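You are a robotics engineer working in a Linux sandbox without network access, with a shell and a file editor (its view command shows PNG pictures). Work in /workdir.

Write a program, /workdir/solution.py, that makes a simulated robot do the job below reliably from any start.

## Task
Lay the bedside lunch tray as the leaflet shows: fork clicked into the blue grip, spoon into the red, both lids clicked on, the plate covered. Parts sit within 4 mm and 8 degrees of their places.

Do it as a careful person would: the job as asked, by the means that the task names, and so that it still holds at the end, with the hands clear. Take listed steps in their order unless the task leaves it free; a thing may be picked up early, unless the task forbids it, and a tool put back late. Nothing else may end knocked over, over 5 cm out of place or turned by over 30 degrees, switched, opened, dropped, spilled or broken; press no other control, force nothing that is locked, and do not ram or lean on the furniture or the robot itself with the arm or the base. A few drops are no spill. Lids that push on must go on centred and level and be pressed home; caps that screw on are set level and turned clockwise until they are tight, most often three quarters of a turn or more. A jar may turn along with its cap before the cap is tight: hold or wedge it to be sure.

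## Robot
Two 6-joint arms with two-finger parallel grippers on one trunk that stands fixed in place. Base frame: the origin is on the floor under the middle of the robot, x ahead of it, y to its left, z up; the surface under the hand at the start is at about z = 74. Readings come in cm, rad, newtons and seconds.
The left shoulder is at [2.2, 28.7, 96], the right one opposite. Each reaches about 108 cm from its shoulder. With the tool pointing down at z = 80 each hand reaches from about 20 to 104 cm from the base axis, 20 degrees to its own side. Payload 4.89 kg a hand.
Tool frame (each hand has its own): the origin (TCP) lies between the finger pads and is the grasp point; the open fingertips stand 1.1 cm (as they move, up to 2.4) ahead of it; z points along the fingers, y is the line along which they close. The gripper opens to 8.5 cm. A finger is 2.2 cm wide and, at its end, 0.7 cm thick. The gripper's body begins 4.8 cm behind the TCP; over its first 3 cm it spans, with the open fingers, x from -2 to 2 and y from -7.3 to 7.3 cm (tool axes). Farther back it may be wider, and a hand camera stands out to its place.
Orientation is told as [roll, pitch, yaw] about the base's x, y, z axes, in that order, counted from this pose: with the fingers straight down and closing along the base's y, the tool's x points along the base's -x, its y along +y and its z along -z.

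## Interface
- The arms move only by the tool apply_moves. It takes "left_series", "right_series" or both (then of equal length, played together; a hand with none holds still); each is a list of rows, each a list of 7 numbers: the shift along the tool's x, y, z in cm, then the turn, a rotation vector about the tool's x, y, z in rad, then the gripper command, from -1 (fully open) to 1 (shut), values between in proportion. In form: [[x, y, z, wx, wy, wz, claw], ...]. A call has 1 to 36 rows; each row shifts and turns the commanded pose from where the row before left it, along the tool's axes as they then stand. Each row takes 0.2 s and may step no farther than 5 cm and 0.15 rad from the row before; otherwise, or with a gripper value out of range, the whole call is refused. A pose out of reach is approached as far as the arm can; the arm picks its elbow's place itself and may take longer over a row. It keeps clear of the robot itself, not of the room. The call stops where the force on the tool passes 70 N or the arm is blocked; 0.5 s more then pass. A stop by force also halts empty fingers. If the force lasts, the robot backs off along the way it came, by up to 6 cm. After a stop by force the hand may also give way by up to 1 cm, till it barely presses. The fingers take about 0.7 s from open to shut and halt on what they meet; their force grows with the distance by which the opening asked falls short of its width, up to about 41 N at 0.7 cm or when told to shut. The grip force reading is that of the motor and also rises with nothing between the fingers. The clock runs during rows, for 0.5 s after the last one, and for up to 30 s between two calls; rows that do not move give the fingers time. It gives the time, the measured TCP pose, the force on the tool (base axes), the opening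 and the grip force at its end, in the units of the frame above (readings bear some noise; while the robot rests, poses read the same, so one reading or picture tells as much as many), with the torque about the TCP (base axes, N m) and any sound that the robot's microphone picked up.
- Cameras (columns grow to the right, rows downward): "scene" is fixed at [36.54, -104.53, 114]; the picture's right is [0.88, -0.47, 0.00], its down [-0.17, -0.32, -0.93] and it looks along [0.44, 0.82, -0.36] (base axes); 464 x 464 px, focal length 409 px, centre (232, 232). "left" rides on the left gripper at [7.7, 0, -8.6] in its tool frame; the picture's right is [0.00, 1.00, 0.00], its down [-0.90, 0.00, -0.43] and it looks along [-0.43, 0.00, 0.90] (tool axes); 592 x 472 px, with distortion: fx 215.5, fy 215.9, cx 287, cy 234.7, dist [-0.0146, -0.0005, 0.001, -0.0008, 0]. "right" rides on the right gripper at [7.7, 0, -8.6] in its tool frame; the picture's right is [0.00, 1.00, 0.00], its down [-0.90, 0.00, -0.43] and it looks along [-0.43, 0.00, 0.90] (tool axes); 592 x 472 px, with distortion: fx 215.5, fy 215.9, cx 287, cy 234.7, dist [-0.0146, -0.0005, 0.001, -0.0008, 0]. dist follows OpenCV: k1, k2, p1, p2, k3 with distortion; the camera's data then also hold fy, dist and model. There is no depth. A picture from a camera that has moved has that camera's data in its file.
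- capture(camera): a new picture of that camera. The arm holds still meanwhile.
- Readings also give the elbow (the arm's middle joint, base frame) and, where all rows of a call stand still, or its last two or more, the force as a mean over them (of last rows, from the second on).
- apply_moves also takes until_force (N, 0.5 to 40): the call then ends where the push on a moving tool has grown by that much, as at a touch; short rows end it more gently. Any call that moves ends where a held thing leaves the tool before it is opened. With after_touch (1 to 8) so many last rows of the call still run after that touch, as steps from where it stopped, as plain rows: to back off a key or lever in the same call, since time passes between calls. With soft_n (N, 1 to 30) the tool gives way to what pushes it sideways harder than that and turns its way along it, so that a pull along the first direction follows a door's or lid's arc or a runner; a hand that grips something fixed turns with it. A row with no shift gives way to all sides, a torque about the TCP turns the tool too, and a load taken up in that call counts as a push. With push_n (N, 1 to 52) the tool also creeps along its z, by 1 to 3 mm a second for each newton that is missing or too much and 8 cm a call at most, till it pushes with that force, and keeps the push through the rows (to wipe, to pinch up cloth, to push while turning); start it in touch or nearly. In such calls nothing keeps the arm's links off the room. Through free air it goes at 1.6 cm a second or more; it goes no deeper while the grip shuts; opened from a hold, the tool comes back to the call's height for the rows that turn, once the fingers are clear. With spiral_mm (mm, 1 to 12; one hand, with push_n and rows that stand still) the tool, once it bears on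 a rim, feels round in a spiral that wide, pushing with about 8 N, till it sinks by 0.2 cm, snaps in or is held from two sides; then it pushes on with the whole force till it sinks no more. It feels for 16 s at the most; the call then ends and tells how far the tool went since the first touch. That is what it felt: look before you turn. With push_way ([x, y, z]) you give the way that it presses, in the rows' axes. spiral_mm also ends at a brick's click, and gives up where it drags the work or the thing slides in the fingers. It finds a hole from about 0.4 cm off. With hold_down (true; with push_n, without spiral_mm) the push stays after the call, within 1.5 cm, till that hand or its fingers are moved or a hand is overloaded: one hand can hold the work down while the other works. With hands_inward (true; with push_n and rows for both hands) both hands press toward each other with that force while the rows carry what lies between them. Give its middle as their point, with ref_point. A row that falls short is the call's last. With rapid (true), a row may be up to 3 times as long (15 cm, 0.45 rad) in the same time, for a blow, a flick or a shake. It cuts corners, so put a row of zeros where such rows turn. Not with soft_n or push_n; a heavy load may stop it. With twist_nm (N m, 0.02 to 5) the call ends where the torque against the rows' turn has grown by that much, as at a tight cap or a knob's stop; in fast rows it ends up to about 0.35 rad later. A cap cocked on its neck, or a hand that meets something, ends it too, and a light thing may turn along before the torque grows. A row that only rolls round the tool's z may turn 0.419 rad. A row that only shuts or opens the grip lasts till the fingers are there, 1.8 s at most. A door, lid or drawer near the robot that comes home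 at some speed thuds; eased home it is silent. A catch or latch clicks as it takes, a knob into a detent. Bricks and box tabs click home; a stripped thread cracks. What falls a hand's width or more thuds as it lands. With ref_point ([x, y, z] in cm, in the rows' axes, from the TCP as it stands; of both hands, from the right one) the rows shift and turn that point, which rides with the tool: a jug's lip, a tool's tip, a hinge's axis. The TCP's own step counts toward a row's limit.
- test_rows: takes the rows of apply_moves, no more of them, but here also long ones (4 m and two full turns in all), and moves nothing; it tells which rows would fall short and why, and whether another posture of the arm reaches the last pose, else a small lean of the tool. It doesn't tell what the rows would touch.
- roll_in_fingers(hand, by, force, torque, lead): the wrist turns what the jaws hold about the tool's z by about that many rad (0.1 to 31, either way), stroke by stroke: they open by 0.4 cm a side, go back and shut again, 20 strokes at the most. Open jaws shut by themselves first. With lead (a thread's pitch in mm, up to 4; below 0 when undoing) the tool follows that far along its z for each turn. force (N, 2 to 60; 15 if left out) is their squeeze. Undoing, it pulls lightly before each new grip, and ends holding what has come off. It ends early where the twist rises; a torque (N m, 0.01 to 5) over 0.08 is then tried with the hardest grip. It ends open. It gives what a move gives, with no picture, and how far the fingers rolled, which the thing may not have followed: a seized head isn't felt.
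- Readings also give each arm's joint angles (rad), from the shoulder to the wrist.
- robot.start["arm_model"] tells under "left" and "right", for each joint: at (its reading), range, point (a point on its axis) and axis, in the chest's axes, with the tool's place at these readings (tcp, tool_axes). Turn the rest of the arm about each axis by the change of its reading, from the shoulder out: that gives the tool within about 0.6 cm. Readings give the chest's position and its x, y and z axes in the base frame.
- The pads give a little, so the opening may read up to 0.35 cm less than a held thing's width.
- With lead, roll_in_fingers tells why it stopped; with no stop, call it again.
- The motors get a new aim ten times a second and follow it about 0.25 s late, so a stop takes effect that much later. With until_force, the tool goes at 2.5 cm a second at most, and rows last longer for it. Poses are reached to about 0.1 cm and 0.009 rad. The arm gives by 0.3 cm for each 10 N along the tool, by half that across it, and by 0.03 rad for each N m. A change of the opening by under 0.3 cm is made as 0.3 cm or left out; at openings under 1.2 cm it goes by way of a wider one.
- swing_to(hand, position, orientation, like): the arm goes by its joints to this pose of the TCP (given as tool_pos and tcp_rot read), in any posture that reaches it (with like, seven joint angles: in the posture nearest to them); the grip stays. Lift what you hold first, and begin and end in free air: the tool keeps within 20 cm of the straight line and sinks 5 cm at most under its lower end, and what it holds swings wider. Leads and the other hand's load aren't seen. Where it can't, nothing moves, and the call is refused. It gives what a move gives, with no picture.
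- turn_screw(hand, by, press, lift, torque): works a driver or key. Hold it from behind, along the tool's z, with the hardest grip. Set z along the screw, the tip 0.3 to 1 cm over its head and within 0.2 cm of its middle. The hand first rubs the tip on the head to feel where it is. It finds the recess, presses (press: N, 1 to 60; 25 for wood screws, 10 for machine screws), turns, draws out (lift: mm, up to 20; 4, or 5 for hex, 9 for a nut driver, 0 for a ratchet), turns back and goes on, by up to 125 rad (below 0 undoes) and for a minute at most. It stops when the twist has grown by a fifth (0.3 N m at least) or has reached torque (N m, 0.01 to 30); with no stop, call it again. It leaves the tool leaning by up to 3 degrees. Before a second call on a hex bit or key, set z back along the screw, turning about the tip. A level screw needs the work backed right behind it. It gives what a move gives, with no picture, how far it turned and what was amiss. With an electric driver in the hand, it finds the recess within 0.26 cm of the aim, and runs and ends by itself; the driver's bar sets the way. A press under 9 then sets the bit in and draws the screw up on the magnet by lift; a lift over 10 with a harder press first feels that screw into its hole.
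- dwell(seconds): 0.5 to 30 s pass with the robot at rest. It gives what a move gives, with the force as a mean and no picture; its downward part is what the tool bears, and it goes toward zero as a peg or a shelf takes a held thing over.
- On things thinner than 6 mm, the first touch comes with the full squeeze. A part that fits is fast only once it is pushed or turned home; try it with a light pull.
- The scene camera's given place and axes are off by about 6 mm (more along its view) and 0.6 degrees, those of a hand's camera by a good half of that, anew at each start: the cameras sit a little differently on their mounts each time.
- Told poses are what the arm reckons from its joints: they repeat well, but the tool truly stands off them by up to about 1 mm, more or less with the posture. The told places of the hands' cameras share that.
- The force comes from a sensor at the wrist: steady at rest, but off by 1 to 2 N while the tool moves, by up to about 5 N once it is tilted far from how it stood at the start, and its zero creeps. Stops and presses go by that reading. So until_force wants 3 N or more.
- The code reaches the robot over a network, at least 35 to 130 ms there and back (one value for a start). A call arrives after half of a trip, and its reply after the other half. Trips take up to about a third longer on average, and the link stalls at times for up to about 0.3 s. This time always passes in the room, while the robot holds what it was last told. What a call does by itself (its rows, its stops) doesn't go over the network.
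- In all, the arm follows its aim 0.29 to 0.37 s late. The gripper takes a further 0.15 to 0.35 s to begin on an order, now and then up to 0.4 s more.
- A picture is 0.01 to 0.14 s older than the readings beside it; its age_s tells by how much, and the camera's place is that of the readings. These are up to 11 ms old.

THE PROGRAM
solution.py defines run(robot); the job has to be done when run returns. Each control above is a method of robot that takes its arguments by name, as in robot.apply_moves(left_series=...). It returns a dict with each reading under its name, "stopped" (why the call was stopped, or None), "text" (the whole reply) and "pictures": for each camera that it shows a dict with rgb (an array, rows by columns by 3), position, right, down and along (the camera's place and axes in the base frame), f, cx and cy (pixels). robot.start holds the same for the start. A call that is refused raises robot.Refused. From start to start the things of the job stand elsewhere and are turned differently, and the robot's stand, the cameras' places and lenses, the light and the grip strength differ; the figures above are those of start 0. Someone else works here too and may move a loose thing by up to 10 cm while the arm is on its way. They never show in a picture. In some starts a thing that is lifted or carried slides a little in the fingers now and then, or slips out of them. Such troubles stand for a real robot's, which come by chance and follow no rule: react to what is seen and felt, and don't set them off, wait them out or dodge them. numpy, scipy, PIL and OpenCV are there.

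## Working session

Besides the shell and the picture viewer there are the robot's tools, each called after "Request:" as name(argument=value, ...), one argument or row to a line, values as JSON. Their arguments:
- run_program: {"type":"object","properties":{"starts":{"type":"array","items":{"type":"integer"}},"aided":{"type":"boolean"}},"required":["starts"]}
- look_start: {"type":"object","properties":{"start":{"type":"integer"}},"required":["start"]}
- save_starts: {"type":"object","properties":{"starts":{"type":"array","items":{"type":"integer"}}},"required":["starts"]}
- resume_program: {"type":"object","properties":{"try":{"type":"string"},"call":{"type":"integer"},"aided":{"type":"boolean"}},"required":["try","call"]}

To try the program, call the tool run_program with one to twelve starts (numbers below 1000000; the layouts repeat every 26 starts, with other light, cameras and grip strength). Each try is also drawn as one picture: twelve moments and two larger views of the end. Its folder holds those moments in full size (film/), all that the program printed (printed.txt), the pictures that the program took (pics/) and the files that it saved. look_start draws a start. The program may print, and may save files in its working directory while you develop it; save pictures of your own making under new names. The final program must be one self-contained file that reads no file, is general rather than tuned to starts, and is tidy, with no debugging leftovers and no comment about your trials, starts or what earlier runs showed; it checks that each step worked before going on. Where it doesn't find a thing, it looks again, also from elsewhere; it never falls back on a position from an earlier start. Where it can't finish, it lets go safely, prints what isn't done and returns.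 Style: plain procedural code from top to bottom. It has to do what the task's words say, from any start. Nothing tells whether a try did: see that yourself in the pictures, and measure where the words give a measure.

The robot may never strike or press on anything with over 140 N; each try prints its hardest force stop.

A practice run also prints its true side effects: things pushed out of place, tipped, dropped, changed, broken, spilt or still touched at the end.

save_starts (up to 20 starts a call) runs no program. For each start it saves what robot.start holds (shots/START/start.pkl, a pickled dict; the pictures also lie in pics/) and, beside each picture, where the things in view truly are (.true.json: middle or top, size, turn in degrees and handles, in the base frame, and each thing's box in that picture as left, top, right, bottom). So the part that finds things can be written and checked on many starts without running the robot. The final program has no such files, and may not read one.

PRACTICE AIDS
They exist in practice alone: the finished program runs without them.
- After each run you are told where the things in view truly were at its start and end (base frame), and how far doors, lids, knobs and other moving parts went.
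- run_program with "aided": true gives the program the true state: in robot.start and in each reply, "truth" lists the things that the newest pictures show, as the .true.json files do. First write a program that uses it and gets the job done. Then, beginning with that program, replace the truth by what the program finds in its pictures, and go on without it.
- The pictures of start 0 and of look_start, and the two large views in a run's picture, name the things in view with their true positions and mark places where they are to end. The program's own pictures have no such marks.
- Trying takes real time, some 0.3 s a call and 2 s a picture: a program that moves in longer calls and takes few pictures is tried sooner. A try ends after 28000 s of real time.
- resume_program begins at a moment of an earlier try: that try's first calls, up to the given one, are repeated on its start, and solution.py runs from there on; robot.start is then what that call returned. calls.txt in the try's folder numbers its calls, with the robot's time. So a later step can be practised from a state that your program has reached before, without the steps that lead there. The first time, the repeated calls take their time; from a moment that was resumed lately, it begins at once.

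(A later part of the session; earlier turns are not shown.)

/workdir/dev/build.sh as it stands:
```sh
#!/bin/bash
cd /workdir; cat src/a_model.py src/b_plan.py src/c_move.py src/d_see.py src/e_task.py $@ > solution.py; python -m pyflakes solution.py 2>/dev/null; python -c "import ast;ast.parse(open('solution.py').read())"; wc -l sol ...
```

```bash
cd /workdir/dev; cat inj_edge.py; ./build.sh dev/wrap.py dev/inj_edge.py; ls ../runs | tail -8
```

```text
import base64
_K=_pk.loads(base64.b64decode('gASVtA8AAAAAAAB9lCiMBXdvcmxklH2UKIwEdHJheZSMFm51bXB5Ll9jb3JlLm11bHRpYXJyYXmUjAxfcmVjb25zdHJ1Y3SUk5SMBW51bXB5lIwHbmRhcnJheZSTlEsAhZRDAWKUh5RSlChLAUsESwSGlGgHjAVkdHlwZZSTlIwCZjiUiYiHlFKUKEsDjAE8lE5OTkr/////Sv////9LAHSUYolDgI2/ukVasoc/xYCtnHP/778AAAAAAAAAAIfSnFtcEVNAxYCtnHP/7z+Ov7pFWrKHPwAAAAAAAAAAd0IzStISBkAAAAAAAAAAAAAAAAAAAAAA/v//////7z8AAAAAAIBSQAAAAAAAAAAAAAAAAAAAAAAAAAAAAAAAAAAAAAAAAPA/lHSUYowHbGVhZmxldJRoBmgJSwCFlGgLh5RSlChLAUsESwSGlGgTiUOAvCxdT+2BYr+wTOKl+v/vPwAAAAAAAAAAwRhQL8GxWUCyTOKl+v/vv9EsXU/tgWK/AAAAAAAAAAAuBoeJ9CQUQAAAAAAAAAAAAAAAAAAAAAD+///////vPwAAAAAAgFJAAAAAAAAAAAAAAAAAAAAAAAAAAAAAAAAAAAAAAAAA8D+UdJRijAVwbGF0ZZRoBmgJSwCFlGgLh5RSlChLAUsESwSGlGgTiUOA4IeLohui479gx0oF70TpPwAAAAAAAAAAqF4Ixf/0T0Bfx0oF70Tpv+OHi6IbouO/AAAAAAAAAACx+G8TSqFDQAAAAAAAAAAAAAAAAAAAAAD+///////vPwAAAAAAgFJAAAAAAAAAAAAAAAAAAAAAAAAAAAAAAAAAAAAAAAAA8D+UdJRijAVjb3ZlcpRoBmgJSwCFlGgLh5RSlChLAUsESwSGlGgTiUOAf4DE/v//7z9to3PRI8MRPwAAAAAAAAAAuRs3CMkKV0DNo3PRI8MRv4CAxP7//+8/AAAAAAAAAABecahPEThEQAAAAAAAAAAAAAAAAAAAAAAAAAAAAADwPwAAAAAAgFJAAAAAAAAAAAAAAAAAAAAAAAAAAAAAAAAAAAAAAAAA8D+UdJRijAZob2xkZXKUaAZoCUsAhZRoC4eUUpQoSwFLBEsEhpRoE4lDgOOE1IrdYbC/JeKShjXv778AAAAAAAAAAFG1tamlHVNAJOKShjXv7z/lhNSK3WGwvwAAAAAAAAAAsl8MJAj2OMAAAAAAAAAAAAAAAAAAAAAAAAAAAAAA8D8AAAAAAIBSQAAAAAAAAAAAAAAAAAAAAAAAAAAAAAAAAAAAAAAAAPA/lHSUYowEYm93bJRoBmgJSwCFlGgLh5RSlChLAUsESwSGlGgTiUOAf4DE/v//7z9to3PRI8MRPwAAAAAAAAAALYVffSEwWEDNo3PRI8MRv4CAxP7//+8/AAAAAAAAAAAbKAzI0QQmwAAAAAAAAAAAAAAAAAAAAAAAAAAAAADwPwAAAAAAgFJAAAAAAAAAAAAAAAAAAAAAAAAAAAAAAAAAAAAAAAAA8D+UdJRijAhib3dsIGxpZJRoBmgJSwCFlGgLh5RSlChLAUsESwSGlGgTiUOAf4DE/v//7z9to3PRI8MRPwAAAAAAAAAAu5zov02xVkDNo3PRI8MRv4CAxP7//+8/AAAAAAAAAADkUFiqfgRAwAAAAAAAAAAAAAAAAAAAAAAAAAAAAADwPwAAAAAAgFJAAAAAAAAAAAAAAAAAAAAAAAAAAAAAAAAAAAAAAAAA8D+UdJRijAlzcG91dCBsaWSUaAZoCUsAhZRoC4eUUpQoSwFLBEsEhpRoE4lDgO180CVp3NU/Pc5zpkcT7r8AAAAAAAAAAHV1aEhvW1BAPc5zpkcT7j/vfNAladzVPwAAAAAAAAAAlxL1MP5bN8AAAAAAAA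AAAAAAAAAAAAAA+///////7z8AAAAAAIBSQAAAAAAAAAAAAAAAAAAAAAAAAAAAAAAAAAAAAAAAAPA/lHSUYowIcmVkIGdyaXCUaAZoCUsAhZRoC4eUUpQoSwFLBEsEhpRoE4lDgG9Gf7VeP5y8L1F7GmgJfb+TtLVNy//vvwx+MDoaSVZAobUxTOsMsDyTtLVNy//vvzBRexpoCX0/lk1ARG54IkD+///////vv/7//////6+87kfXmbOznDxmZmZmZiZTQAAAAAAAAAAAAAAAAAAAAAAAAAAAAAAAAAAAAAAAAPA/lHSUYowDcG90lGgGaAlLAIWUaAuHlFKUKEsBSwRLBIaUaBOJQ4B/gMT+///vP22jc9EjwxE/AAAAAAAAAADV7hTEtDlTQM2jc9EjwxG/gIDE/v//7z8AAAAAAAAAALp9WTIR2ULAAAAAAAAAAAAAAAAAAAAAAAAAAAAAAPA/AAAAAACAUkAAAAAAAAAAAAAAAAAAAAAAAAAAAAAAAAAAAAAAAADwP5R0lGKMBXN0YW5klGgGaAlLAIWUaAuHlFKUKEsBSwRLBIaUaBOJQ4BjYzjWIWbWvzXUkVDn+e0/AAAAAAAAAACanSNRN/5XQDnUkVDn+e2/ZWM41iFm1r8AAAAAAAAAAPVHdjrT3ShAAAAAAAAAAAAAAAAAAAAAAAAAAAAAAPA/AAAAAACAUkAAAAAAAAAAAAAAAAAAAAAAAAAAAAAAAAAAAAAAAADwP5R0lGKMBGNhcmSUaAZoCUsAhZRoC4eUUpQoSwFLBEsEhpRoE4lDgGNjONYhZta/NdSRUOf57T8AAAAAAAAAAJqdI1E3/ldAOdSRUOf57b9lYzjWIWbWvwAAAAAAAAAA9Ud2OtPdKEAAAAAAAAAAAAAAAAAAAAAAAAAAAAAA8D8zMzMzM7NSQAAAAAAAAAAAAAAAAAAAAAAAAAAAAAAAAAAAAAAAAPA/lHSUYowGYmVha2VylGgGaAlLAIWUaAuHlFKUKEsBSwRLBIaUaBOJQ4B/gMT+///vP22jc9EjwxE/AAAAAAAAAAAUVjo0spdVQM2jc9EjwxG/gIDE/v//7z8AAAAAAAAAABLkaLcZETbAAAAAAAAAAAAAAAAAAAAAAAAAAAAAAPA/AAAAAACAUkAAAAAAAAAAAAAAAAAAAAAAAAAAAAAAAAAAAAAAAADwP5R0lGKMA2N1cJRoBmgJSwCFlGgLh5RSlChLAUsESwSGlGgTiUOAf4DE/v//7z9to3PRI8MRPwAAAAAAAAAACXqDzlNwV0DNo3PRI8MRv4CAxP7//+8/AAAAAAAAAAC/L7ZvTqYDQAAAAAAAAAAAAAAAAAAAAAAAAAAAAADwPwAAAAAAgFJAAAAAAAAAAAAAAAAAAAAAAAAAAAAAAAAAAAAAAAAA8D+UdJRijARyZXN0lGgGaAlLAIWUaAuHlFKUKEsBSwRLBIaUaBOJQ4B+hSsL6v/vv/krgzk1vnK/AAAAAAAAAADlx0Wlc3FQQP4rgzk1vnI/fYUrC+r/778AAAAAAAAAAAzFPcU3qELAAAAAAAAAAAAAAAAAAAAAAP7//////+8/AAAAAACAUkAAAAAAAAAAAAAAAAAAAAAAAAAAAAAAAAAAAAAAAADwP5R0lGKMBXNwb29ulGgGaAlLAIWUaAuHlFKUKEsBSwRLBIaUaBOJQ4A2cjDV+//vv7cF/yW+VGA/AAAAAAAAAADetnCNOw9RQJoF/yW+VGC/M3Iw1fv/778AAAAAAAAAAAwYhoYa0ELAAAAAAAAAAAAAAAAAAAAAAAAAAAAAAPA/mpmZmZnZUkAAAAAAAAAAAAAAAAAAAAAAAAAAAAAAAAAAAAAAAADwP5R0lGKMBGZvcmuUaAZoCUsAhZRoC4eUUpQoSwFLBEsEhpRoE4lDgAC9Z7+QD4U/b/ldBY3/77/BbzFkESxgv/YrAB79uVFAuhH5sIf/7z9A8K7HbQyFP90G/P1At2g/XzKv4kY+EkClfuJhW4xov79nZrjlbGC/SZhYXvL/7z+wASWWo2BTQAAAAAAAAAAAAAAAAAAAAAAAAAAAAAAAAAAAAAAAAPA/lHSUYowJYmx1ZSBncmlwlGgGaAlLAIWUaAuHlFKUKEsBSwRLBIaUaBOJQ4BwXNqhEOOAvxKxOBcv0le/ndpbfbb/778RaWa7Q0VWQKq1widDg++/pPTAbuc5xr8ORcdVwSWBP+36u5kdqBFAjXMLfho6xr8WHIGMi4PvP/7//////688ZmZmZmYmU0AAAAAAAAAAAAAAAAAAAAAAAAAAAAAAAAAAAAAAAADwP5R0lGJ1jARoZWxklH2UjAVyaWdodJRogWgGaAlLAIWUaAuHlFKUKEsBSwRLBIaUaBOJQ4BsU4XSFpxbP0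3gswX9/++/NMoMWSemobwAhIZ3AHutv07gswX9/++/a1OF0hacW7+gCA540Hv5uwDAkW/Ff4w/iFovnwGk+LtALN/zSaahPAAAAAAAAPC/ADCTbCyP/j8AAAAAAAAAAAAAAAAAAAAAAAAAAAAAAAAAAAAAAADwP5R0lGKGlHOMBGxhaWSUXZQoaIhoSWWMBW1vdW50lH2UKIwEbGVmdJRoBmgJSwCFlGgLh5RSlChLAUsESwSGlGgTiUOAkTLVVPf/7z/hVCKdJ41nv9JyGtdgbwY/d4vAjRYqxr+Z7atZWI1nPw5Agsrx/+8/eIQscyXVYr8iviR3j7nNvz6t3IZF+AK/wzDAZWLVYj+nwdZ0+v/vP/C8KOhNQNQ/AAAAAAAAAAAAAAAAAAAAAAAAAAAAAAAAAAAAAAAA8D+UdJRiaJFoBmgJSwCFlGgLh5RSlChLAUsESwSGlGgTiUOA9Yv//O3/7z/unZVlFGlgv6sXM1gGuW2/+iEuUR500j8BOx+AKXNgP6fFiPD5/+8/x1SGv3ioVT/Jmgdy+nDWP9xrpwlzs20/rz4IhPvGVb9P1yRd8P/vP8zQRAG5c7+/AAAAAAAAAAAAAAAAAAAAAAAAAAAAAAAAAAAAAAAA8D+UdJRidYwEY2xhd5R9lChonUc/8AAAAAAAAGiRRz/wAAAAAAAAdYwFZ2FpbnOUfZQoaJ1oBmgJSwCFlGgLh5RSlChLAUsDhZRoE4lDGGy4Rnvoou8/AAAAAAAA8D/t+Tq4N4TwP5R0lGJokWgGaAlLAIWUaAuHlFKUKEsBSwOFlGgTiUMYxR/7z5Ra7z8AAAAAAADwP4zmJ2vAffA/lHSUYnWMBm9yaWdpbpRoBmgJSwCFlGgLh5RSlChLAUsESwSGlGgTiUOAj9kqC/X/778AjF7zkbhTv5DMQCdxk2i/nXscMvmqT0AAjHwijLhTP4M6FXv+/++/AAAJkpdKzj5oKOUQpPBCwJHk8FFyk2i/cuXwUXKTKDxYLBWQ9v/vP2y5l3ya2VJAAAAAAAAAAAAAAAAAAAAAAAAAAAAAAAAAAAAAAAAA8D+UdJRidS4='))
def survey():
    WORLD.update(_K['world']); HELD.update(_K['held']); LAID[:]=_K['laid']
    for k in ('mount','claw','gains','origin'): STATE[k]=_K[k]
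    attempt(recheck_load,'right')
    attempt(lay,'fork',1) and LAID.append('fork')
1778 solution.py
032_start1015
032_start1016
032_start1019
033_start1016
033_start1019
033_start1023
034_start1016
035_start1016
```

Request:
resume_program(
  try="033_start1016",
  call=305,
  aided=true,
)

```text
start 1016: the program ran to its end; ended at 1959 s after 699 calls; force stops 0; side effects: none; picture: runs/036_start1016/film.png
truly, at the start (base frame, cm): bedside tray middle [74.7, 3.5, 75.5], turned 91.0 degrees; lipped plate middle [63.9, 39.2, 75.6], turned -127.0 degrees; pea soup bowl middle [96.8, -11.1, 76.3], turned 84.0 degrees; two-handled holder middle [76.5, -25.0, 76.5], turned -86.0 degrees; peach dessert pot middle [76.9, -37.7, 76.2], turned 40.0 degrees; tablet cup middle [93.8, 2.4, 75.5], turned 91.0 degrees; plate cover middle [92.2, 40.4, 76.8], turned 140.0 degrees; feeding beaker middle [86.4, -22.1, 78.6], turned -84.0 degrees; diet card middle [96.0, 12.5, 77.3], turned -111.0 degrees; weighted grip middle [63.1, 58.2, 79.0], turned -19.0 degrees; weighted grip middle [82.7, 58.0, 79.0], turned -85.0 degrees; short fork middle [63.3, -38.2, 75.8], turned 0.0 degrees; short spoon middle [68.3, -37.9, 75.5], turned 0.0 degrees; soup bowl lid middle [90.9, -32.1, 75.5], turned 177.0 degrees; spout lid middle [65.5, -23.4, 75.7], turned -82.0 degrees; cutlery rest middle [65.8, -37.4, 74.7], turned -90.0 degrees
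truly, at the end (base frame, cm): bedside tray middle [76.2, 2.7, 75.5], turned 89.0 degrees; lipped plate middle [80.2, -7.9, 76.3], turned 92.0 degrees; pea soup bowl middle [84.5, 17.1, 77.1], turned 102.0 degrees; two-handled holder middle [68.7, 15.3, 77.2], turned -91.0 degrees; peach dessert pot middle [66.5, 4.0, 76.9], turned 29.0 degrees; tablet cup middle [66.3, -3.3, 76.2], turned 149.0 degrees; plate cover middle [80.2, -7.8, 79.9], turned 138.0 degrees; feeding beaker middle [68.7, 15.2, 79.7], turned -79.0 degrees; diet card middle [66.1, -11.6, 77.2], turned -91.0 degrees; weighted grip middle [84.2, 4.5, 76.6], turned 89.0 degrees; weighted grip middle [84.4, 9.2, 76.6], turned 89.0 degrees; short fork middle [77.3, 4.6, 76.7], turned -91.0 degrees; short spoon middle [77.8, 9.3, 76.5], turned -91.0 degrees; soup bowl lid middle [84.5, 17.1, 80.2], turned 176.0 degrees; spout lid middle [68.7, 15.2, 85.0], turned 89.0 degrees; cutlery rest middle [65.8, -37.4, 74.7], turned -90.0 degrees
3 problems; the tray is laid cpu 105
```

```bash
cd /workdir/dev; ./build.sh; awk 'length>120' ../solution.py | wc -l; cp ../solution.py ../tmp/solution_v10.py; cat ends.py; head -2 ends_028.txt
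```

```text
1695 solution.py
0
"""end-state check from the true end positions that run_program reports (x y z yaw per thing)"""
import sys, numpy as np
N='tray plate bowl holder pot cup cover beaker card blue red fork spoon bowllid spoutlid'.split()
UV=dict(plate=(-10.5,-4),bowl=(14.6,-8),holder=(12.5,7.8),pot=(1.2,9.8),cup=(-6.2,9.8),card=(-14.5,10),blue=(1.8,-8.05),red=(6.6,-8.05),fork=(1.8,-1.15),spoon=(6.6,-1.45))
UV.update(cover=UV['plate'],bowllid=UV['bowl'],beaker=UV['holder'],spoutlid=UV['holder'])
Z=dict(plate=76.3,bowl=77.1,holder=77.2,pot=76.9,cup=76.2,card=77.2,cover=79.9,beaker=79.7,bowllid=80.2,spoutlid=85.0,blue=76.6,red=76.6,fork=76.75,spoon=76.5)
PER=dict(plate=(360,0),holder=(180,0),card=(180,0),blue=(180,0),red=(180,0),fork=(360,180),spoon=(360,180),spoutlid=(360,0))
for line in open(sys.argv[1]):
    s,rest=line.split(':'); T=dict(zip(N,(np.array(p.split(),float) for p in rest.split(';')))); assert len(T)==15
    x,y,_,a=T['tray']; c,n=np.cos(np.radians(a)),np.sin(np.radians(a)); e={};t={};z={}
    for k in UV:
        d=T[k][:2]-(x,y); e[k]=10*np.hypot(c*d[0]+n*d[1]-UV[k][0],-n*d[0]+c*d[1]-UV[k][1]); z[k]=10*abs(T[k][2]-Z[k])
        if k in PER: p,o=PER[k]; t[k]=abs((T[k][3]-a-o+p/2)%p-p/2)
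    w=lambda d:'%s %.1f'%max(d.items(),key=lambda i:i[1])
    print(s,'OK ' if max(e.values())<4 and max(t.values())<8 and max(z.values())<1.1 else 'BAD','worst mm:',w(e),'| deg:',w(t),'| height mm:',w(z))
1000: 61.3 -6.6 75.5 -92;57.6 4.1 76.3 -92;52.9 -20.8 77.1 86;68.8 -19.4 77.2 86;71.1 -8.2 76.9 47;71.3 -0.7 76.2 -14;57.5 4.1 79.9 -98;68.9 -19.4 79.7 -118;71.8 7.6 77.2 -92;53.2 -8.1 76.6 -92;53.0 -13.0 76.6 -92;60.1 -8.4 76.7 88;59.6 -13.2 76.5 88;52.9 -20.8 80.2 -22;68.9 -19.4 85.0 -92
1001: 68.5 -9.2 75.5 -93;65.0 1.6 76.3 -97;59.7 -23.4 77.1 -89;75.7 -22.1 77.2 87;78.3 -11.0 76.9 65;78.7 -3.6 76.2 -127;65.0 1.6 79.9 -63;75.7 -22.0 79.7 -158;79.2 4.8 77.2 -93;60.3 -10.5 76.6 88;60.1 -15.4 76.6 87;67.2 -10.8 76.8 87;66.7 -15.7 76.5 87;59.7 -23.4 80.2 -112;75.7 -22.0 85.0 -90
```

Request:
run_program(
  starts=[1024,1025,1026,1027,1028,1029,1030,1031],
)

```text
start 1024: the program ran to its end; ended at 957 s after 512 calls; force stops 0; side effects: none; picture: runs/037_start1024/film.png
truly, at the start (base frame, cm): bedside tray middle [77.6, -9.7, 75.5], turned -87.0 degrees; lipped plate middle [72.9, 21.5, 75.6], turned -91.0 degrees; pea soup bowl middle [105.0, -37.2, 76.3], turned 127.0 degrees; two-handled holder middle [82.5, -43.9, 76.5], turned -78.0 degrees; peach dessert pot middle [82.0, -55.7, 76.2], turned -155.0 degrees; tablet cup middle [96.8, -16.4, 75.5], turned 88.0 degrees; plate cover middle [93.1, 31.1, 76.8], turned -4.0 degrees; feeding beaker middle [91.5, -58.8, 78.6], turned -87.0 degrees; diet card middle [97.7, 2.7, 77.3], turned -98.0 degrees; weighted grip middle [71.6, 44.7, 79.0], turned -85.0 degrees; weighted grip middle [65.6, 34.3, 79.0], turned -58.0 degrees; short fork middle [67.3, -50.9, 75.8], turned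 6.0 degrees; short spoon middle [72.2, -50.1, 75.5], turned 6.0 degrees; soup bowl lid middle [93.5, -49.8, 75.5], turned -90.0 degrees; spout lid middle [67.6, -36.0, 75.7], turned -148.0 degrees; cutlery rest middle [69.7, -49.9, 74.7], turned -84.0 degrees
truly, at the end (base frame, cm): bedside tray middle [77.6, -9.7, 75.5], turned -87.0 degrees; lipped plate middle [73.0, 0.5, 76.3], turned -86.0 degrees; pea soup bowl middle [70.4, -24.9, 77.1], turned 132.0 degrees; two-handled holder middle [86.2, -21.8, 77.2], turned -86.0 degrees; peach dessert pot middle [87.5, -10.4, 76.9], turned -162.0 degrees; tablet cup middle [87.0, -2.9, 76.2], turned 142.0 degrees; plate cover middle [73.1, 0.6, 79.9], turned -2.0 degrees; feeding beaker middle [86.3, -21.9, 79.7], turned -81.0 degrees; diet card middle [86.7, 5.3, 77.2], turned -86.0 degrees; weighted grip middle [69.6, -12.0, 76.6], turned -86.0 degrees; weighted grip middle [69.9, -16.9, 76.6], turned -87.0 degrees; short fork middle [76.5, -11.5, 76.7], turned 94.0 degrees; short spoon middle [76.5, -16.5, 76.5], turned 93.0 degrees; soup bowl lid middle [70.4, -24.9, 80.2], turned -87.0 degrees; spout lid middle [86.3, -21.9, 85.0], turned -85.0 degrees; cutlery rest middle [69.7, -49.9, 74.7], turned -84.0 degrees
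524 s: the plate fell from the fingers
the tray is laid

start 1025: the program ran to its end; ended at 1096 s after 576 calls; force stops 0; side effects: none; picture: runs/037_start1025/film.png
truly, at the start (base frame, cm): bedside tray middle [75.7, 0.4, 75.5], turned -90.0 degrees; lipped plate middle [65.5, 34.6, 75.6], turned 106.0 degrees; pea soup bowl middle [86.8, -33.0, 76.3], turned -89.0 degrees; two-handled holder middle [77.1, -30.3, 76.5], turned -97.0 degrees; peach dessert pot middle [97.4, -22.3, 76.2], turned 21.0 degrees; tablet cup middle [97.7, -5.9, 75.5], turned 68.0 degrees; plate cover middle [93.1, 37.8, 76.8], turned 59.0 degrees; feeding beaker middle [76.9, -43.6, 78.6], turned -51.0 degrees; diet card middle [95.4, 8.7, 77.3], turned -76.0 degrees; weighted grip middle [70.9, 49.0, 79.0], turned 38.0 degrees; weighted grip middle [67.1, 54.6, 79.0], turned -165.0 degrees; short fork middle [62.6, -41.0, 75.8], turned -23.0 degrees; short spoon middle [67.3, -42.7, 75.5], turned -23.0 degrees; soup bowl lid middle [102.0, -43.5, 75.5], turned -6.0 degrees; spout lid middle [63.5, -27.6, 75.7], turned 176.0 degrees; cutlery rest middle [65.2, -41.3, 74.7], turned -113.0 degrees
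truly, at the end (base frame, cm): bedside tray middle [75.7, 0.4, 75.5], turned -90.0 degrees; lipped plate middle [71.7, 11.0, 76.3], turned -88.0 degrees; pea soup bowl middle [67.9, -14.1, 77.1], turned -89.0 degrees; two-handled holder middle [83.6, -11.9, 77.2], turned -89.0 degrees; peach dessert pot middle [85.5, -0.6, 76.9], turned 21.0 degrees; tablet cup middle [85.5, 6.8, 76.2], turned 118.0 degrees; plate cover middle [71.8, 10.9, 79.9], turned 59.0 degrees; feeding beaker middle [83.7, -11.8, 79.7], turned -51.0 degrees; diet card middle [85.7, 15.0, 77.2], turned -90.0 degrees; weighted grip middle [67.6, -1.5, 76.6], turned -90.0 degrees; weighted grip middle [67.7, -6.3, 76.6], turned -89.0 degrees; short fork middle [74.5, -1.5, 76.7], turned 90.0 degrees; short spoon middle [74.3, -6.2, 76.5], turned 90.0 degrees; soup bowl lid middle [67.9, -14.1, 80.2], turned -6.0 degrees; spout lid middle [83.7, -11.8, 85.0], turned -91.0 degrees; cutlery rest middle [65.2, -41.3, 74.7], turned -113.0 degrees
524 s: the pot is not where it was
the tray is laid

start 1026: the program ran to its end; ended at 922 s after 515 calls; force stops 0; side effects: none; picture: runs/037_start1026/film.png
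truly, at the start (base frame, cm): bedside tray middle [61.3, -6.6, 75.5], turned -92.0 degrees; lipped plate middle [56.0, 28.0, 75.6], turned -84.0 degrees; pea soup bowl middle [89.1, -30.8, 76.3], turned 91.0 degrees; two-handled holder middle [74.8, -34.9, 76.5], turned 92.0 degrees; peach dessert pot middle [83.3, -5.1, 76.2], turned 49.0 degrees; tablet cup middle [88.2, -42.3, 75.5], turned -13.0 degrees; plate cover middle [78.9, 25.4, 76.8], turned -96.0 degrees; feeding beaker middle [54.8, -33.5, 78.6], turned -116.0 degrees; diet card middle [83.8, 8.8, 77.3], turned -113.0 degrees; weighted grip middle [61.4, 41.3, 79.0], turned -47.0 degrees; weighted grip middle [59.9, 50.7, 79.0], turned -132.0 degrees; short fork middle [60.5, -49.0, 75.8], turned 0.0 degrees; short spoon middle [65.5, -48.7, 75.5], turned 0.0 degrees; soup bowl lid middle [75.3, -50.6, 75.5], turned -20.0 degrees; spout lid middle [64.3, -36.0, 75.7], turned 53.0 degrees; cutlery rest middle [63.0, -48.3, 74.7], turned -90.0 degrees
truly, at the end (base frame, cm): bedside tray middle [61.3, -6.6, 75.5], turned -92.0 degrees; lipped plate middle [57.8, 4.0, 76.3], turned -92.0 degrees; pea soup bowl middle [52.9, -20.9, 77.1], turned 90.0 degrees; two-handled holder middle [68.7, -19.3, 77.2], turned 88.0 degrees; peach dessert pot middle [71.1, -8.2, 76.9], turned 48.0 degrees; tablet cup middle [71.3, -0.7, 76.2], turned -15.0 degrees; plate cover middle [57.7, 4.0, 79.9], turned -98.0 degrees; feeding beaker middle [68.8, -19.2, 79.7], turned -119.0 degrees; diet card middle [71.8, 7.5, 77.2], turned -92.0 degrees; weighted grip middle [53.2, -8.1, 76.6], turned -92.0 degrees; weighted grip middle [53.0, -13.0, 76.6], turned -92.0 degrees; short fork middle [60.0, -8.4, 76.7],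 turned 88.0 degrees; short spoon middle [59.6, -13.2, 76.5], turned 88.0 degrees; soup bowl lid middle [52.9, -20.9, 80.2], turned -22.0 degrees; spout lid middle [68.8, -19.2, 85.0], turned -90.0 degrees; cutlery rest middle [63.0, -48.3, 74.7], turned -90.0 degrees
579 s: the bowl could not be grasped
the tray is laid

start 1027: the program ran to its end; ended at 960 s after 517 calls; force stops 0; side effects: none; picture: runs/037_start1027/film.png
truly, at the start (base frame, cm): bedside tray middle [68.5, -9.4, 75.5], turned -93.0 degrees; lipped plate middle [61.9, 23.4, 75.6], turned -78.0 degrees; pea soup bowl middle [82.5, -39.3, 76.3], turned -84.0 degrees; two-handled holder middle [88.3, -54.2, 76.5], turned 12.0 degrees; peach dessert pot middle [89.5, -9.5, 76.2], turned 69.0 degrees; tablet cup middle [92.7, -21.7, 75.5], turned -174.0 degrees; plate cover middle [89.2, 27.7, 76.8], turned -61.0 degrees; feeding beaker middle [71.5, -53.3, 78.6], turned -156.0 degrees; diet card middle [92.9, 6.7, 77.3], turned -70.0 degrees; weighted grip middle [79.7, 43.6, 79.0], turned -40.0 degrees; weighted grip middle [69.0, 43.5, 79.0], turned 133.0 degrees; short fork middle [55.5, -51.5, 75.8], turned -12.0 degrees; short spoon middle [60.5, -52.3, 75.5], turned -12.0 degrees; soup bowl lid middle [97.4, -41.2, 75.5], turned -123.0 degrees; spout lid middle [57.5, -37.1, 75.7], turned -106.0 degrees; cutlery rest middle [58.1, -51.3, 74.7], turned -102.0 degrees
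truly, at the end (base frame, cm): bedside tray middle [68.5, -9.4, 75.5], turned -93.0 degrees; lipped plate middle [65.0, 1.4, 76.3], turned -93.0 degrees; pea soup bowl middle [59.9, -23.6, 77.1], turned -86.0 degrees; two-handled holder middle [75.7, -22.2, 77.2], turned 87.0 degrees; peach dessert pot middle [78.3, -11.0, 76.9], turned 68.0 degrees; tablet cup middle [78.6, -3.6, 76.2], turned -116.0 degrees; plate cover middle [64.9, 1.4, 79.9], turned -62.0 degrees; feeding beaker middle [75.8, -22.1, 79.7], turned -159.0 degrees; diet card middle [79.2, 4.6, 77.2], turned -93.0 degrees; weighted grip middle [60.3, -10.7, 76.6], turned 87.0 degrees; weighted grip middle [60.1, -15.6, 76.6], turned 87.0 degrees; short fork middle [67.2, -11.0, 76.8], turned 87.0 degrees; short spoon middle [66.7, -16.0, 76.5], turned 87.0 degrees; soup bowl lid middle [59.9, -23.6, 80.2], turned -125.0 degrees; spout lid middle [75.8, -22.1, 85.0], turned -91.0 degrees; cutlery rest middle [58.1, -51.3, 74.7], turned -102.0 degrees
452 s: the cup could not be grasped
the tray is laid

start 1028: the program ran to its end; ended at 988 s after 507 calls; force stops 0; side effects: none; picture: runs/037_start1028/film.png
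truly, at the start (base frame, cm): bedside tray middle [62.7, 4.7, 75.5], turned 95.0 degrees; lipped plate middle [56.4, 38.9, 75.6], turned 170.0 degrees; pea soup bowl middle [68.2, -23.5, 76.3], turned -17.0 degrees; two-handled holder middle [85.9, -20.0, 76.5], turned -95.0 degrees; peach dessert pot middle [85.1, 1.0, 76.2], turned -164.0 degrees; tablet cup middle [87.4, -9.2, 75.5], turned -83.0 degrees; plate cover middle [86.2, 44.1, 76.8], turned 144.0 degrees; feeding beaker middle [67.4, -47.0, 78.6], turned -89.0 degrees; diet card middle [85.1, 12.7, 77.3], turned -82.0 degrees; weighted grip middle [56.5, 53.2, 79.0], turned -7.0 degrees; weighted grip middle [50.2, 52.0, 79.0], turned -67.0 degrees; short fork middle [50.7, -37.1, 75.8], turned -17.0 degrees; short spoon middle [55.5, -38.3, 75.5], turned -17.0 degrees; soup bowl lid middle [81.0, -37.1, 75.5], turned -162.0 degrees; spout lid middle [57.6, -21.7, 75.7], turned -94.0 degrees; cutlery rest middle [53.3, -37.1, 74.7], turned -107.0 degrees
truly, at the end (base frame, cm): bedside tray middle [62.7, 4.7, 75.5], turned 95.0 degrees; lipped plate middle [67.8, -5.4, 76.3], turned 95.0 degrees; pea soup bowl middle [69.4, 20.0, 77.1], turned -21.0 degrees; two-handled holder middle [53.7, 16.5, 77.2], turned -84.0 degrees; peach dessert pot middle [52.8, 5.0, 76.9], turned -168.0 degrees; tablet cup middle [53.5, -2.3, 76.2], turned -58.0 degrees; plate cover middle [67.7, -5.4, 79.9], turned 139.0 degrees; feeding beaker middle [53.7, 16.4, 79.7], turned -93.0 degrees; diet card middle [54.2, -10.7, 77.2], turned -85.0 degrees; weighted grip middle [70.6, 7.3, 76.6], turned 95.0 degrees; weighted grip middle [70.1, 12.0, 76.6], turned -85.0 degrees; short fork middle [63.7, 6.7, 76.8],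 turned -84.0 degrees; short spoon middle [63.6, 11.3, 76.5], turned -85.0 degrees; soup bowl lid middle [69.4, 20.0, 80.2], turned -167.0 degrees; spout lid middle [53.7, 16.4, 85.0], turned 96.0 degrees; cutlery rest middle [53.3, -37.1, 74.7], turned -107.0 degrees
413 s: the pot is not where it was
the tray is laid

start 1029: the program ran to its end; ended at 986 s after 502 calls; force stops 0; side effects: none; picture: runs/037_start1029/film.png
truly, at the start (base frame, cm): bedside tray middle [80.6, -15.7, 75.5], turned -89.0 degrees; lipped plate middle [73.2, 17.0, 75.6], turned -101.0 degrees; pea soup bowl middle [103.6, -43.6, 76.3], turned 160.0 degrees; two-handled holder middle [82.8, -44.5, 76.5], turned -90.0 degrees; peach dessert pot middle [90.6, -42.9, 76.2], turned -79.0 degrees; tablet cup middle [101.5, -26.5, 75.5], turned -19.0 degrees; plate cover middle [93.7, 17.2, 76.8], turned -88.0 degrees; feeding beaker middle [78.7, -59.0, 78.6], turned 128.0 degrees; diet card middle [100.9, -6.1, 77.3], turned -53.0 degrees; weighted grip middle [72.3, 32.2, 79.0], turned 173.0 degrees; weighted grip middle [78.8, 33.8, 79.0], turned -2.0 degrees; short fork middle [66.4, -47.3, 75.8], turned -5.0 degrees; short spoon middle [71.4, -47.5, 75.5], turned -5.0 degrees; soup bowl lid middle [103.6, -57.1, 75.5], turned -154.0 degrees; spout lid middle [90.8, -64.8, 75.7], turned 32.0 degrees; cutlery rest middle [68.9, -46.8, 74.7], turned -95.0 degrees
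truly, at the end (base frame, cm): bedside tray middle [80.6, -15.7, 75.5], turned -89.0 degrees; lipped plate middle [76.4, -5.3, 76.3], turned -88.0 degrees; pea soup bowl middle [73.0, -30.4, 77.1], turned 161.0 degrees; two-handled holder middle [88.7, -27.9, 77.2], turned -89.0 degrees; peach dessert pot middle [90.5, -16.6, 76.9], turned -78.0 degrees; tablet cup middle [90.2, -9.3, 76.2], turned 32.0 degrees; plate cover middle [76.5, -5.2, 79.9], turned -86.0 degrees; feeding beaker middle [88.8, -27.8, 79.7], turned 130.0 degrees; diet card middle [90.3, -1.0, 77.2], turned -89.0 degrees; weighted grip middle [72.6, -17.7, 76.6], turned 91.0 degrees; weighted grip middle [72.7, -22.5, 76.6], turned -89.0 degrees; short fork middle [79.5, -17.6, 76.7], turned 91.0 degrees; short spoon middle [79.3, -22.4, 76.5], turned 91.0 degrees; soup bowl lid middle [73.0, -30.4, 80.2], turned -154.0 degrees; spout lid middle [88.8, -27.8, 85.0], turned -91.0 degrees; cutlery rest middle [69.0, -46.8, 74.7], turned -95.0 degrees
821 s: the spout lid is not where it was
the tray is laid

start 1030: the program ran to its end; ended at 1738 s after 871 calls; force stops 0; side effects: none; picture: runs/037_start1030/film.png
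truly, at the start (base frame, cm): bedside tray middle [72.7, 7.8, 75.5], turned -89.0 degrees; lipped plate middle [67.9, 41.6, 75.6], turned 79.0 degrees; pea soup bowl middle [79.9, -39.1, 76.3], turned 0.0 degrees; two-handled holder middle [79.2, -22.4, 76.5], turned -110.0 degrees; peach dessert pot middle [93.7, -10.5, 76.2], turned 46.0 degrees; tablet cup middle [95.0, 2.7, 75.5], turned -45.0 degrees; plate cover middle [89.5, 40.0, 76.8], turned -3.0 degrees; feeding beaker middle [92.4, -34.8, 78.6], turned 98.0 degrees; diet card middle [92.8, 13.5, 77.3], turned -63.0 degrees; weighted grip middle [78.6, 55.0, 79.0], turned -145.0 degrees; weighted grip middle [65.0, 59.4, 79.0], turned -160.0 degrees; short fork middle [62.3, -37.4, 75.8], turned -2.0 degrees; short spoon middle [67.3, -37.3, 75.5], turned -2.0 degrees; soup bowl lid middle [96.3, -24.1, 75.5], turned -121.0 degrees; spout lid middle [66.2, -18.2, 75.7], turned 25.0 degrees; card stand middle [92.8, 13.5, 75.0], turned -63.0 degrees
truly, at the end (base frame, cm): bedside tray middle [72.7, 7.8, 75.5], turned -89.0 degrees; lipped plate middle [68.5, 18.3, 76.3], turned -90.0 degrees; pea soup bowl middle [65.0, -7.0, 77.1], turned 1.0 degrees; two-handled holder middle [80.8, -4.6, 77.2], turned -89.0 degrees; peach dessert pot middle [82.6, 6.7, 76.9], turned 48.0 degrees; tablet cup middle [82.4, 14.2, 76.2], turned -75.0 degrees; plate cover middle [68.6, 18.3, 79.9], turned -2.0 degrees; feeding beaker middle [80.9, -4.5, 79.7], turned 99.0 degrees; diet card middle [82.5, 22.3, 77.2], turned -89.0 degrees; weighted grip middle [64.6, 5.8, 76.6], turned -90.0 degrees; weighted grip middle [64.7, 1.1, 76.6], turned 91.0 degrees; short fork middle [71.5, 5.9, 76.7], turned 91.0 degrees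; short spoon middle [71.4, 1.2, 76.5], turned 91.0 degrees; soup bowl lid middle [65.0, -7.0, 80.2], turned -120.0 degrees; spout lid middle [80.9, -4.5, 85.0], turned -89.0 degrees; cutlery rest middle [64.8, -36.8, 74.7], turned -93.0 degrees
183 s: the red grip fell from the fingers
438 s: the fork does not go into its grip
540 s: the blue grip has left its place
858 s: the spoon fell from the fingers
1270 s: the plate could not be grasped
the tray is laid

start 1031: the program ran to its end; ended at 969 s after 532 calls; force stops 0; side effects: none; picture: runs/037_start1031/film.png
truly, at the start (base frame, cm): bedside tray middle [65.7, 1.5, 75.5], turned -89.0 degrees; lipped plate middle [55.0, 31.7, 75.6], turned -89.0 degrees; pea soup bowl middle [87.1, -28.5, 76.3], turned -176.0 degrees; two-handled holder middle [69.2, -33.7, 76.5], turned -81.0 degrees; peach dessert pot middle [88.0, -7.2, 76.2], turned -92.0 degrees; tablet cup middle [85.6, 5.9, 75.5], turned 142.0 degrees; plate cover middle [82.8, 32.5, 76.8], turned -93.0 degrees; feeding beaker middle [54.0, -25.9, 78.6], turned 66.0 degrees; diet card middle [84.5, 15.7, 77.3], turned -75.0 degrees; weighted grip middle [59.5, 48.5, 79.0], turned -65.0 degrees; weighted grip middle [66.3, 45.8, 79.0], turned -108.0 degrees; short fork middle [49.1, -42.8, 75.8], turned -3.0 degrees; short spoon middle [54.1, -42.8, 75.5], turned -3.0 degrees; soup bowl lid middle [84.1, -44.1, 75.5], turned -88.0 degrees; spout lid middle [72.1, -50.1, 75.7], turned -20.0 degrees; card stand middle [84.5, 15.7, 75.0], turned -75.0 degrees
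truly, at the end (base frame, cm): bedside tray middle [65.7, 1.6, 75.5], turned -89.0 degrees; lipped plate middle [61.5, 12.1, 76.3], turned -89.0 degrees; pea soup bowl middle [57.9, -13.0, 77.1], turned -177.0 degrees; two-handled holder middle [73.6, -10.7, 77.2], turned -89.0 degrees; peach dessert pot middle [75.4, 0.5, 76.9], turned -91.0 degrees; tablet cup middle [75.4, 7.9, 76.2], turned 133.0 degrees; plate cover middle [61.6, 11.9, 79.9], turned -92.0 degrees; feeding beaker middle [73.6, -10.6, 79.7], turned 65.0 degrees; diet card middle [75.5, 16.2, 77.2], turned -89.0 degrees; weighted grip middle [57.6, -0.2, 76.6], turned -89.0 degrees; weighted grip middle [57.7, -5.1, 76.6], turned -90.0 degrees; short fork middle [64.5, -0.1, 76.8], turned 91.0 degrees; short spoon middle [64.3, -5.1, 76.5], turned 90.0 degrees; soup bowl lid middle [57.9, -13.0, 80.2], turned -86.0 degrees; spout lid middle [73.6, -10.6, 85.0], turned -90.0 degrees; cutlery rest middle [51.6, -42.2, 74.7], turned -93.0 degrees
the tray is laid
```

```bash
cd /workdir/dev; cat > ends_037.txt <<'E'
1024: 77.6 -9.7 75.5 -87;73.0 0.5 76.3 -86;70.4 -24.9 77.1 132;86.2 -21.8 77.2 -86;87.5 -10.4 76.9 -162;87.0 -2.9 76.2 142;73.1 0.6 79.9 -2;86.3 -21.9 79.7 -81;86.7 5.3 77.2 -86;69.6 -12.0 76.6 -86;69.9 -16.9 76.6 -87;76.5 -11.5 76.7 94;76.5 -16.5 76.5 93;70.4 -24.9 80.2 -87;86.3 -21.9 85.0 -85
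1025: 75.7 0.4 75.5 -90;71.7 11.0 76.3 -88;67.9 -14.1 77.1 -89;83.6 -11.9 77.2 -89;85.5 -0.6 76.9 21;85.5 6.8 76.2 118;71.8 10.9 79.9 59;83.7 -11.8 79.7 -51;85.7 15.0 77.2 -90;67.6 -1.5 76.6 -90;67.7 -6.3 76.6 -89;74.5 -1.5 76.7 90;74.3 -6.2 76.5 90;67.9 -14.1 80.2 -6;83.7 -11.8 85.0 -91
1026: 61.3 -6.6 75.5 -92;57.8 4.0 76.3 -92;52.9 -20.9 77.1 90;68.7 -19.3 77.2 88;71.1 -8.2 76.9 48;71.3 -0.7 76.2 -15;57.7 4.0 79.9 -98;68.8 -19.2 79.7 -119;71.8 7.5 77.2 -92;53.2 -8.1 76.6 -92;53.0 -13.0 76.6 -92;60.0 -8.4 76.7 88;59.6 -13.2 76.5 88;52.9 -20.9 80.2 -22;68.8 -19.2 85.0 -90
1027: 68.5 -9.4 75.5 -93;65.0 1.4 76.3 -93;59.9 -23.6 77.1 -86;75.7 -22.2 77.2 87;78.3 -11.0 76.9 68;78.6 -3.6 76.2 -116;64.9 1.4 79.9 -62;75.8 -22.1 79.7 -159;79.2 4.6 77.2 -93;60.3 -10.7 76.6 87;60.1 -15.6 76.6 87;67.2 -11.0 76.8 87;66.7 -16.0 76.5 87;59.9 -23.6 80.2 -125;75.8 -22.1 85.0 -91
1028: 62.7 4.7 75.5 95;67.8 -5.4 76.3 95;69.4 20.0 77.1 -21;53.7 16.5 77.2 -84;52.8 5.0 76.9 -168;53.5 -2.3 76.2 -58;67.7 -5.4 79.9 139;53.7 16.4 79.7 -93;54.2 -10.7 77.2 -85;70.6 7.3 76.6 95;70.1 12.0 76.6 -85;63.7 6.7 76.8 -84;63.6 11.3 76.5 -85;69.4 20.0 80.2 -167;53.7 16.4 85.0 96
1029: 80.6 -15.7 75.5 -89;76.4 -5.3 76.3 -88;73.0 -30.4 77.1 161;88.7 -27.9 77.2 -89;90.5 -16.6 76.9 -78;90.2 -9.3 76.2 32;76.5 -5.2 79.9 -86;88.8 -27.8 79.7 130;90.3 -1.0 77.2 -89;72.6 -17.7 76.6 91;72.7 -22.5 76.6 -89;79.5 -17.6 76.7 91;79.3 -22.4 76.5 91;73.0 -30.4 80.2 -154;88.8 -27.8 85.0 -91
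1030: 72.7 7.8 75.5 -89;68.5 18.3 76.3 -90;65.0 -7.0 77.1 1;80.8 -4.6 77.2 -89;82.6 6.7 76.9 48;82.4 14.2 76.2 -75;68.6 18.3 79.9 -2;80.9 -4.5 79.7 99;82.5 22.3 77.2 -89;64.6 5.8 76.6 -90;64.7 1.1 76.6 91;71.5 5.9 76.7 91;71.4 1.2 76.5 91;65.0 -7.0 80.2 -120;80.9 -4.5 85.0 -89
1031: 65.7 1.6 75.5 -89;61.5 12.1 76.3 -89;57.9 -13.0 77.1 -177;73.6 -10.7 77.2 -89;75.4 0.5 76.9 -91;75.4 7.9 76.2 133;61.6 11.9 79.9 -92;73.6 -10.6 79.7 65;75.5 16.2 77.2 -89;57.6 -0.2 76.6 -89;57.7 -5.1 76.6 -90;64.5 -0.1 76.8 91;64.3 -5.1 76.5 90;57.9 -13.0 80.2 -86;73.6 -10.6 85.0 -90
E
python ends.py ends_037.txt
```

```text
1024 OK  worst mm: beaker 2.9 | deg: spoutlid 2.0 | height mm: fork 0.5
1025 OK  worst mm: beaker 3.6 | deg: plate 2.0 | height mm: fork 0.5
1026 OK  worst mm: beaker 2.2 | deg: spoutlid 2.0 | height mm: fork 0.5
1027 OK  worst mm: beaker 2.5 | deg: spoutlid 2.0 | height mm: fork 0.5
1028 OK  worst mm: card 2.2 | deg: holder 1.0 | height mm: fork 0.5
1029 OK  worst mm: beaker 3.2 | deg: spoutlid 2.0 | height mm: fork 0.5
1030 OK  worst mm: beaker 1.9 | deg: plate 1.0 | height mm: fork 0.5
1031 OK  worst mm: beaker 2.0 | deg: red 1.0 | height mm: fork 0.5
```

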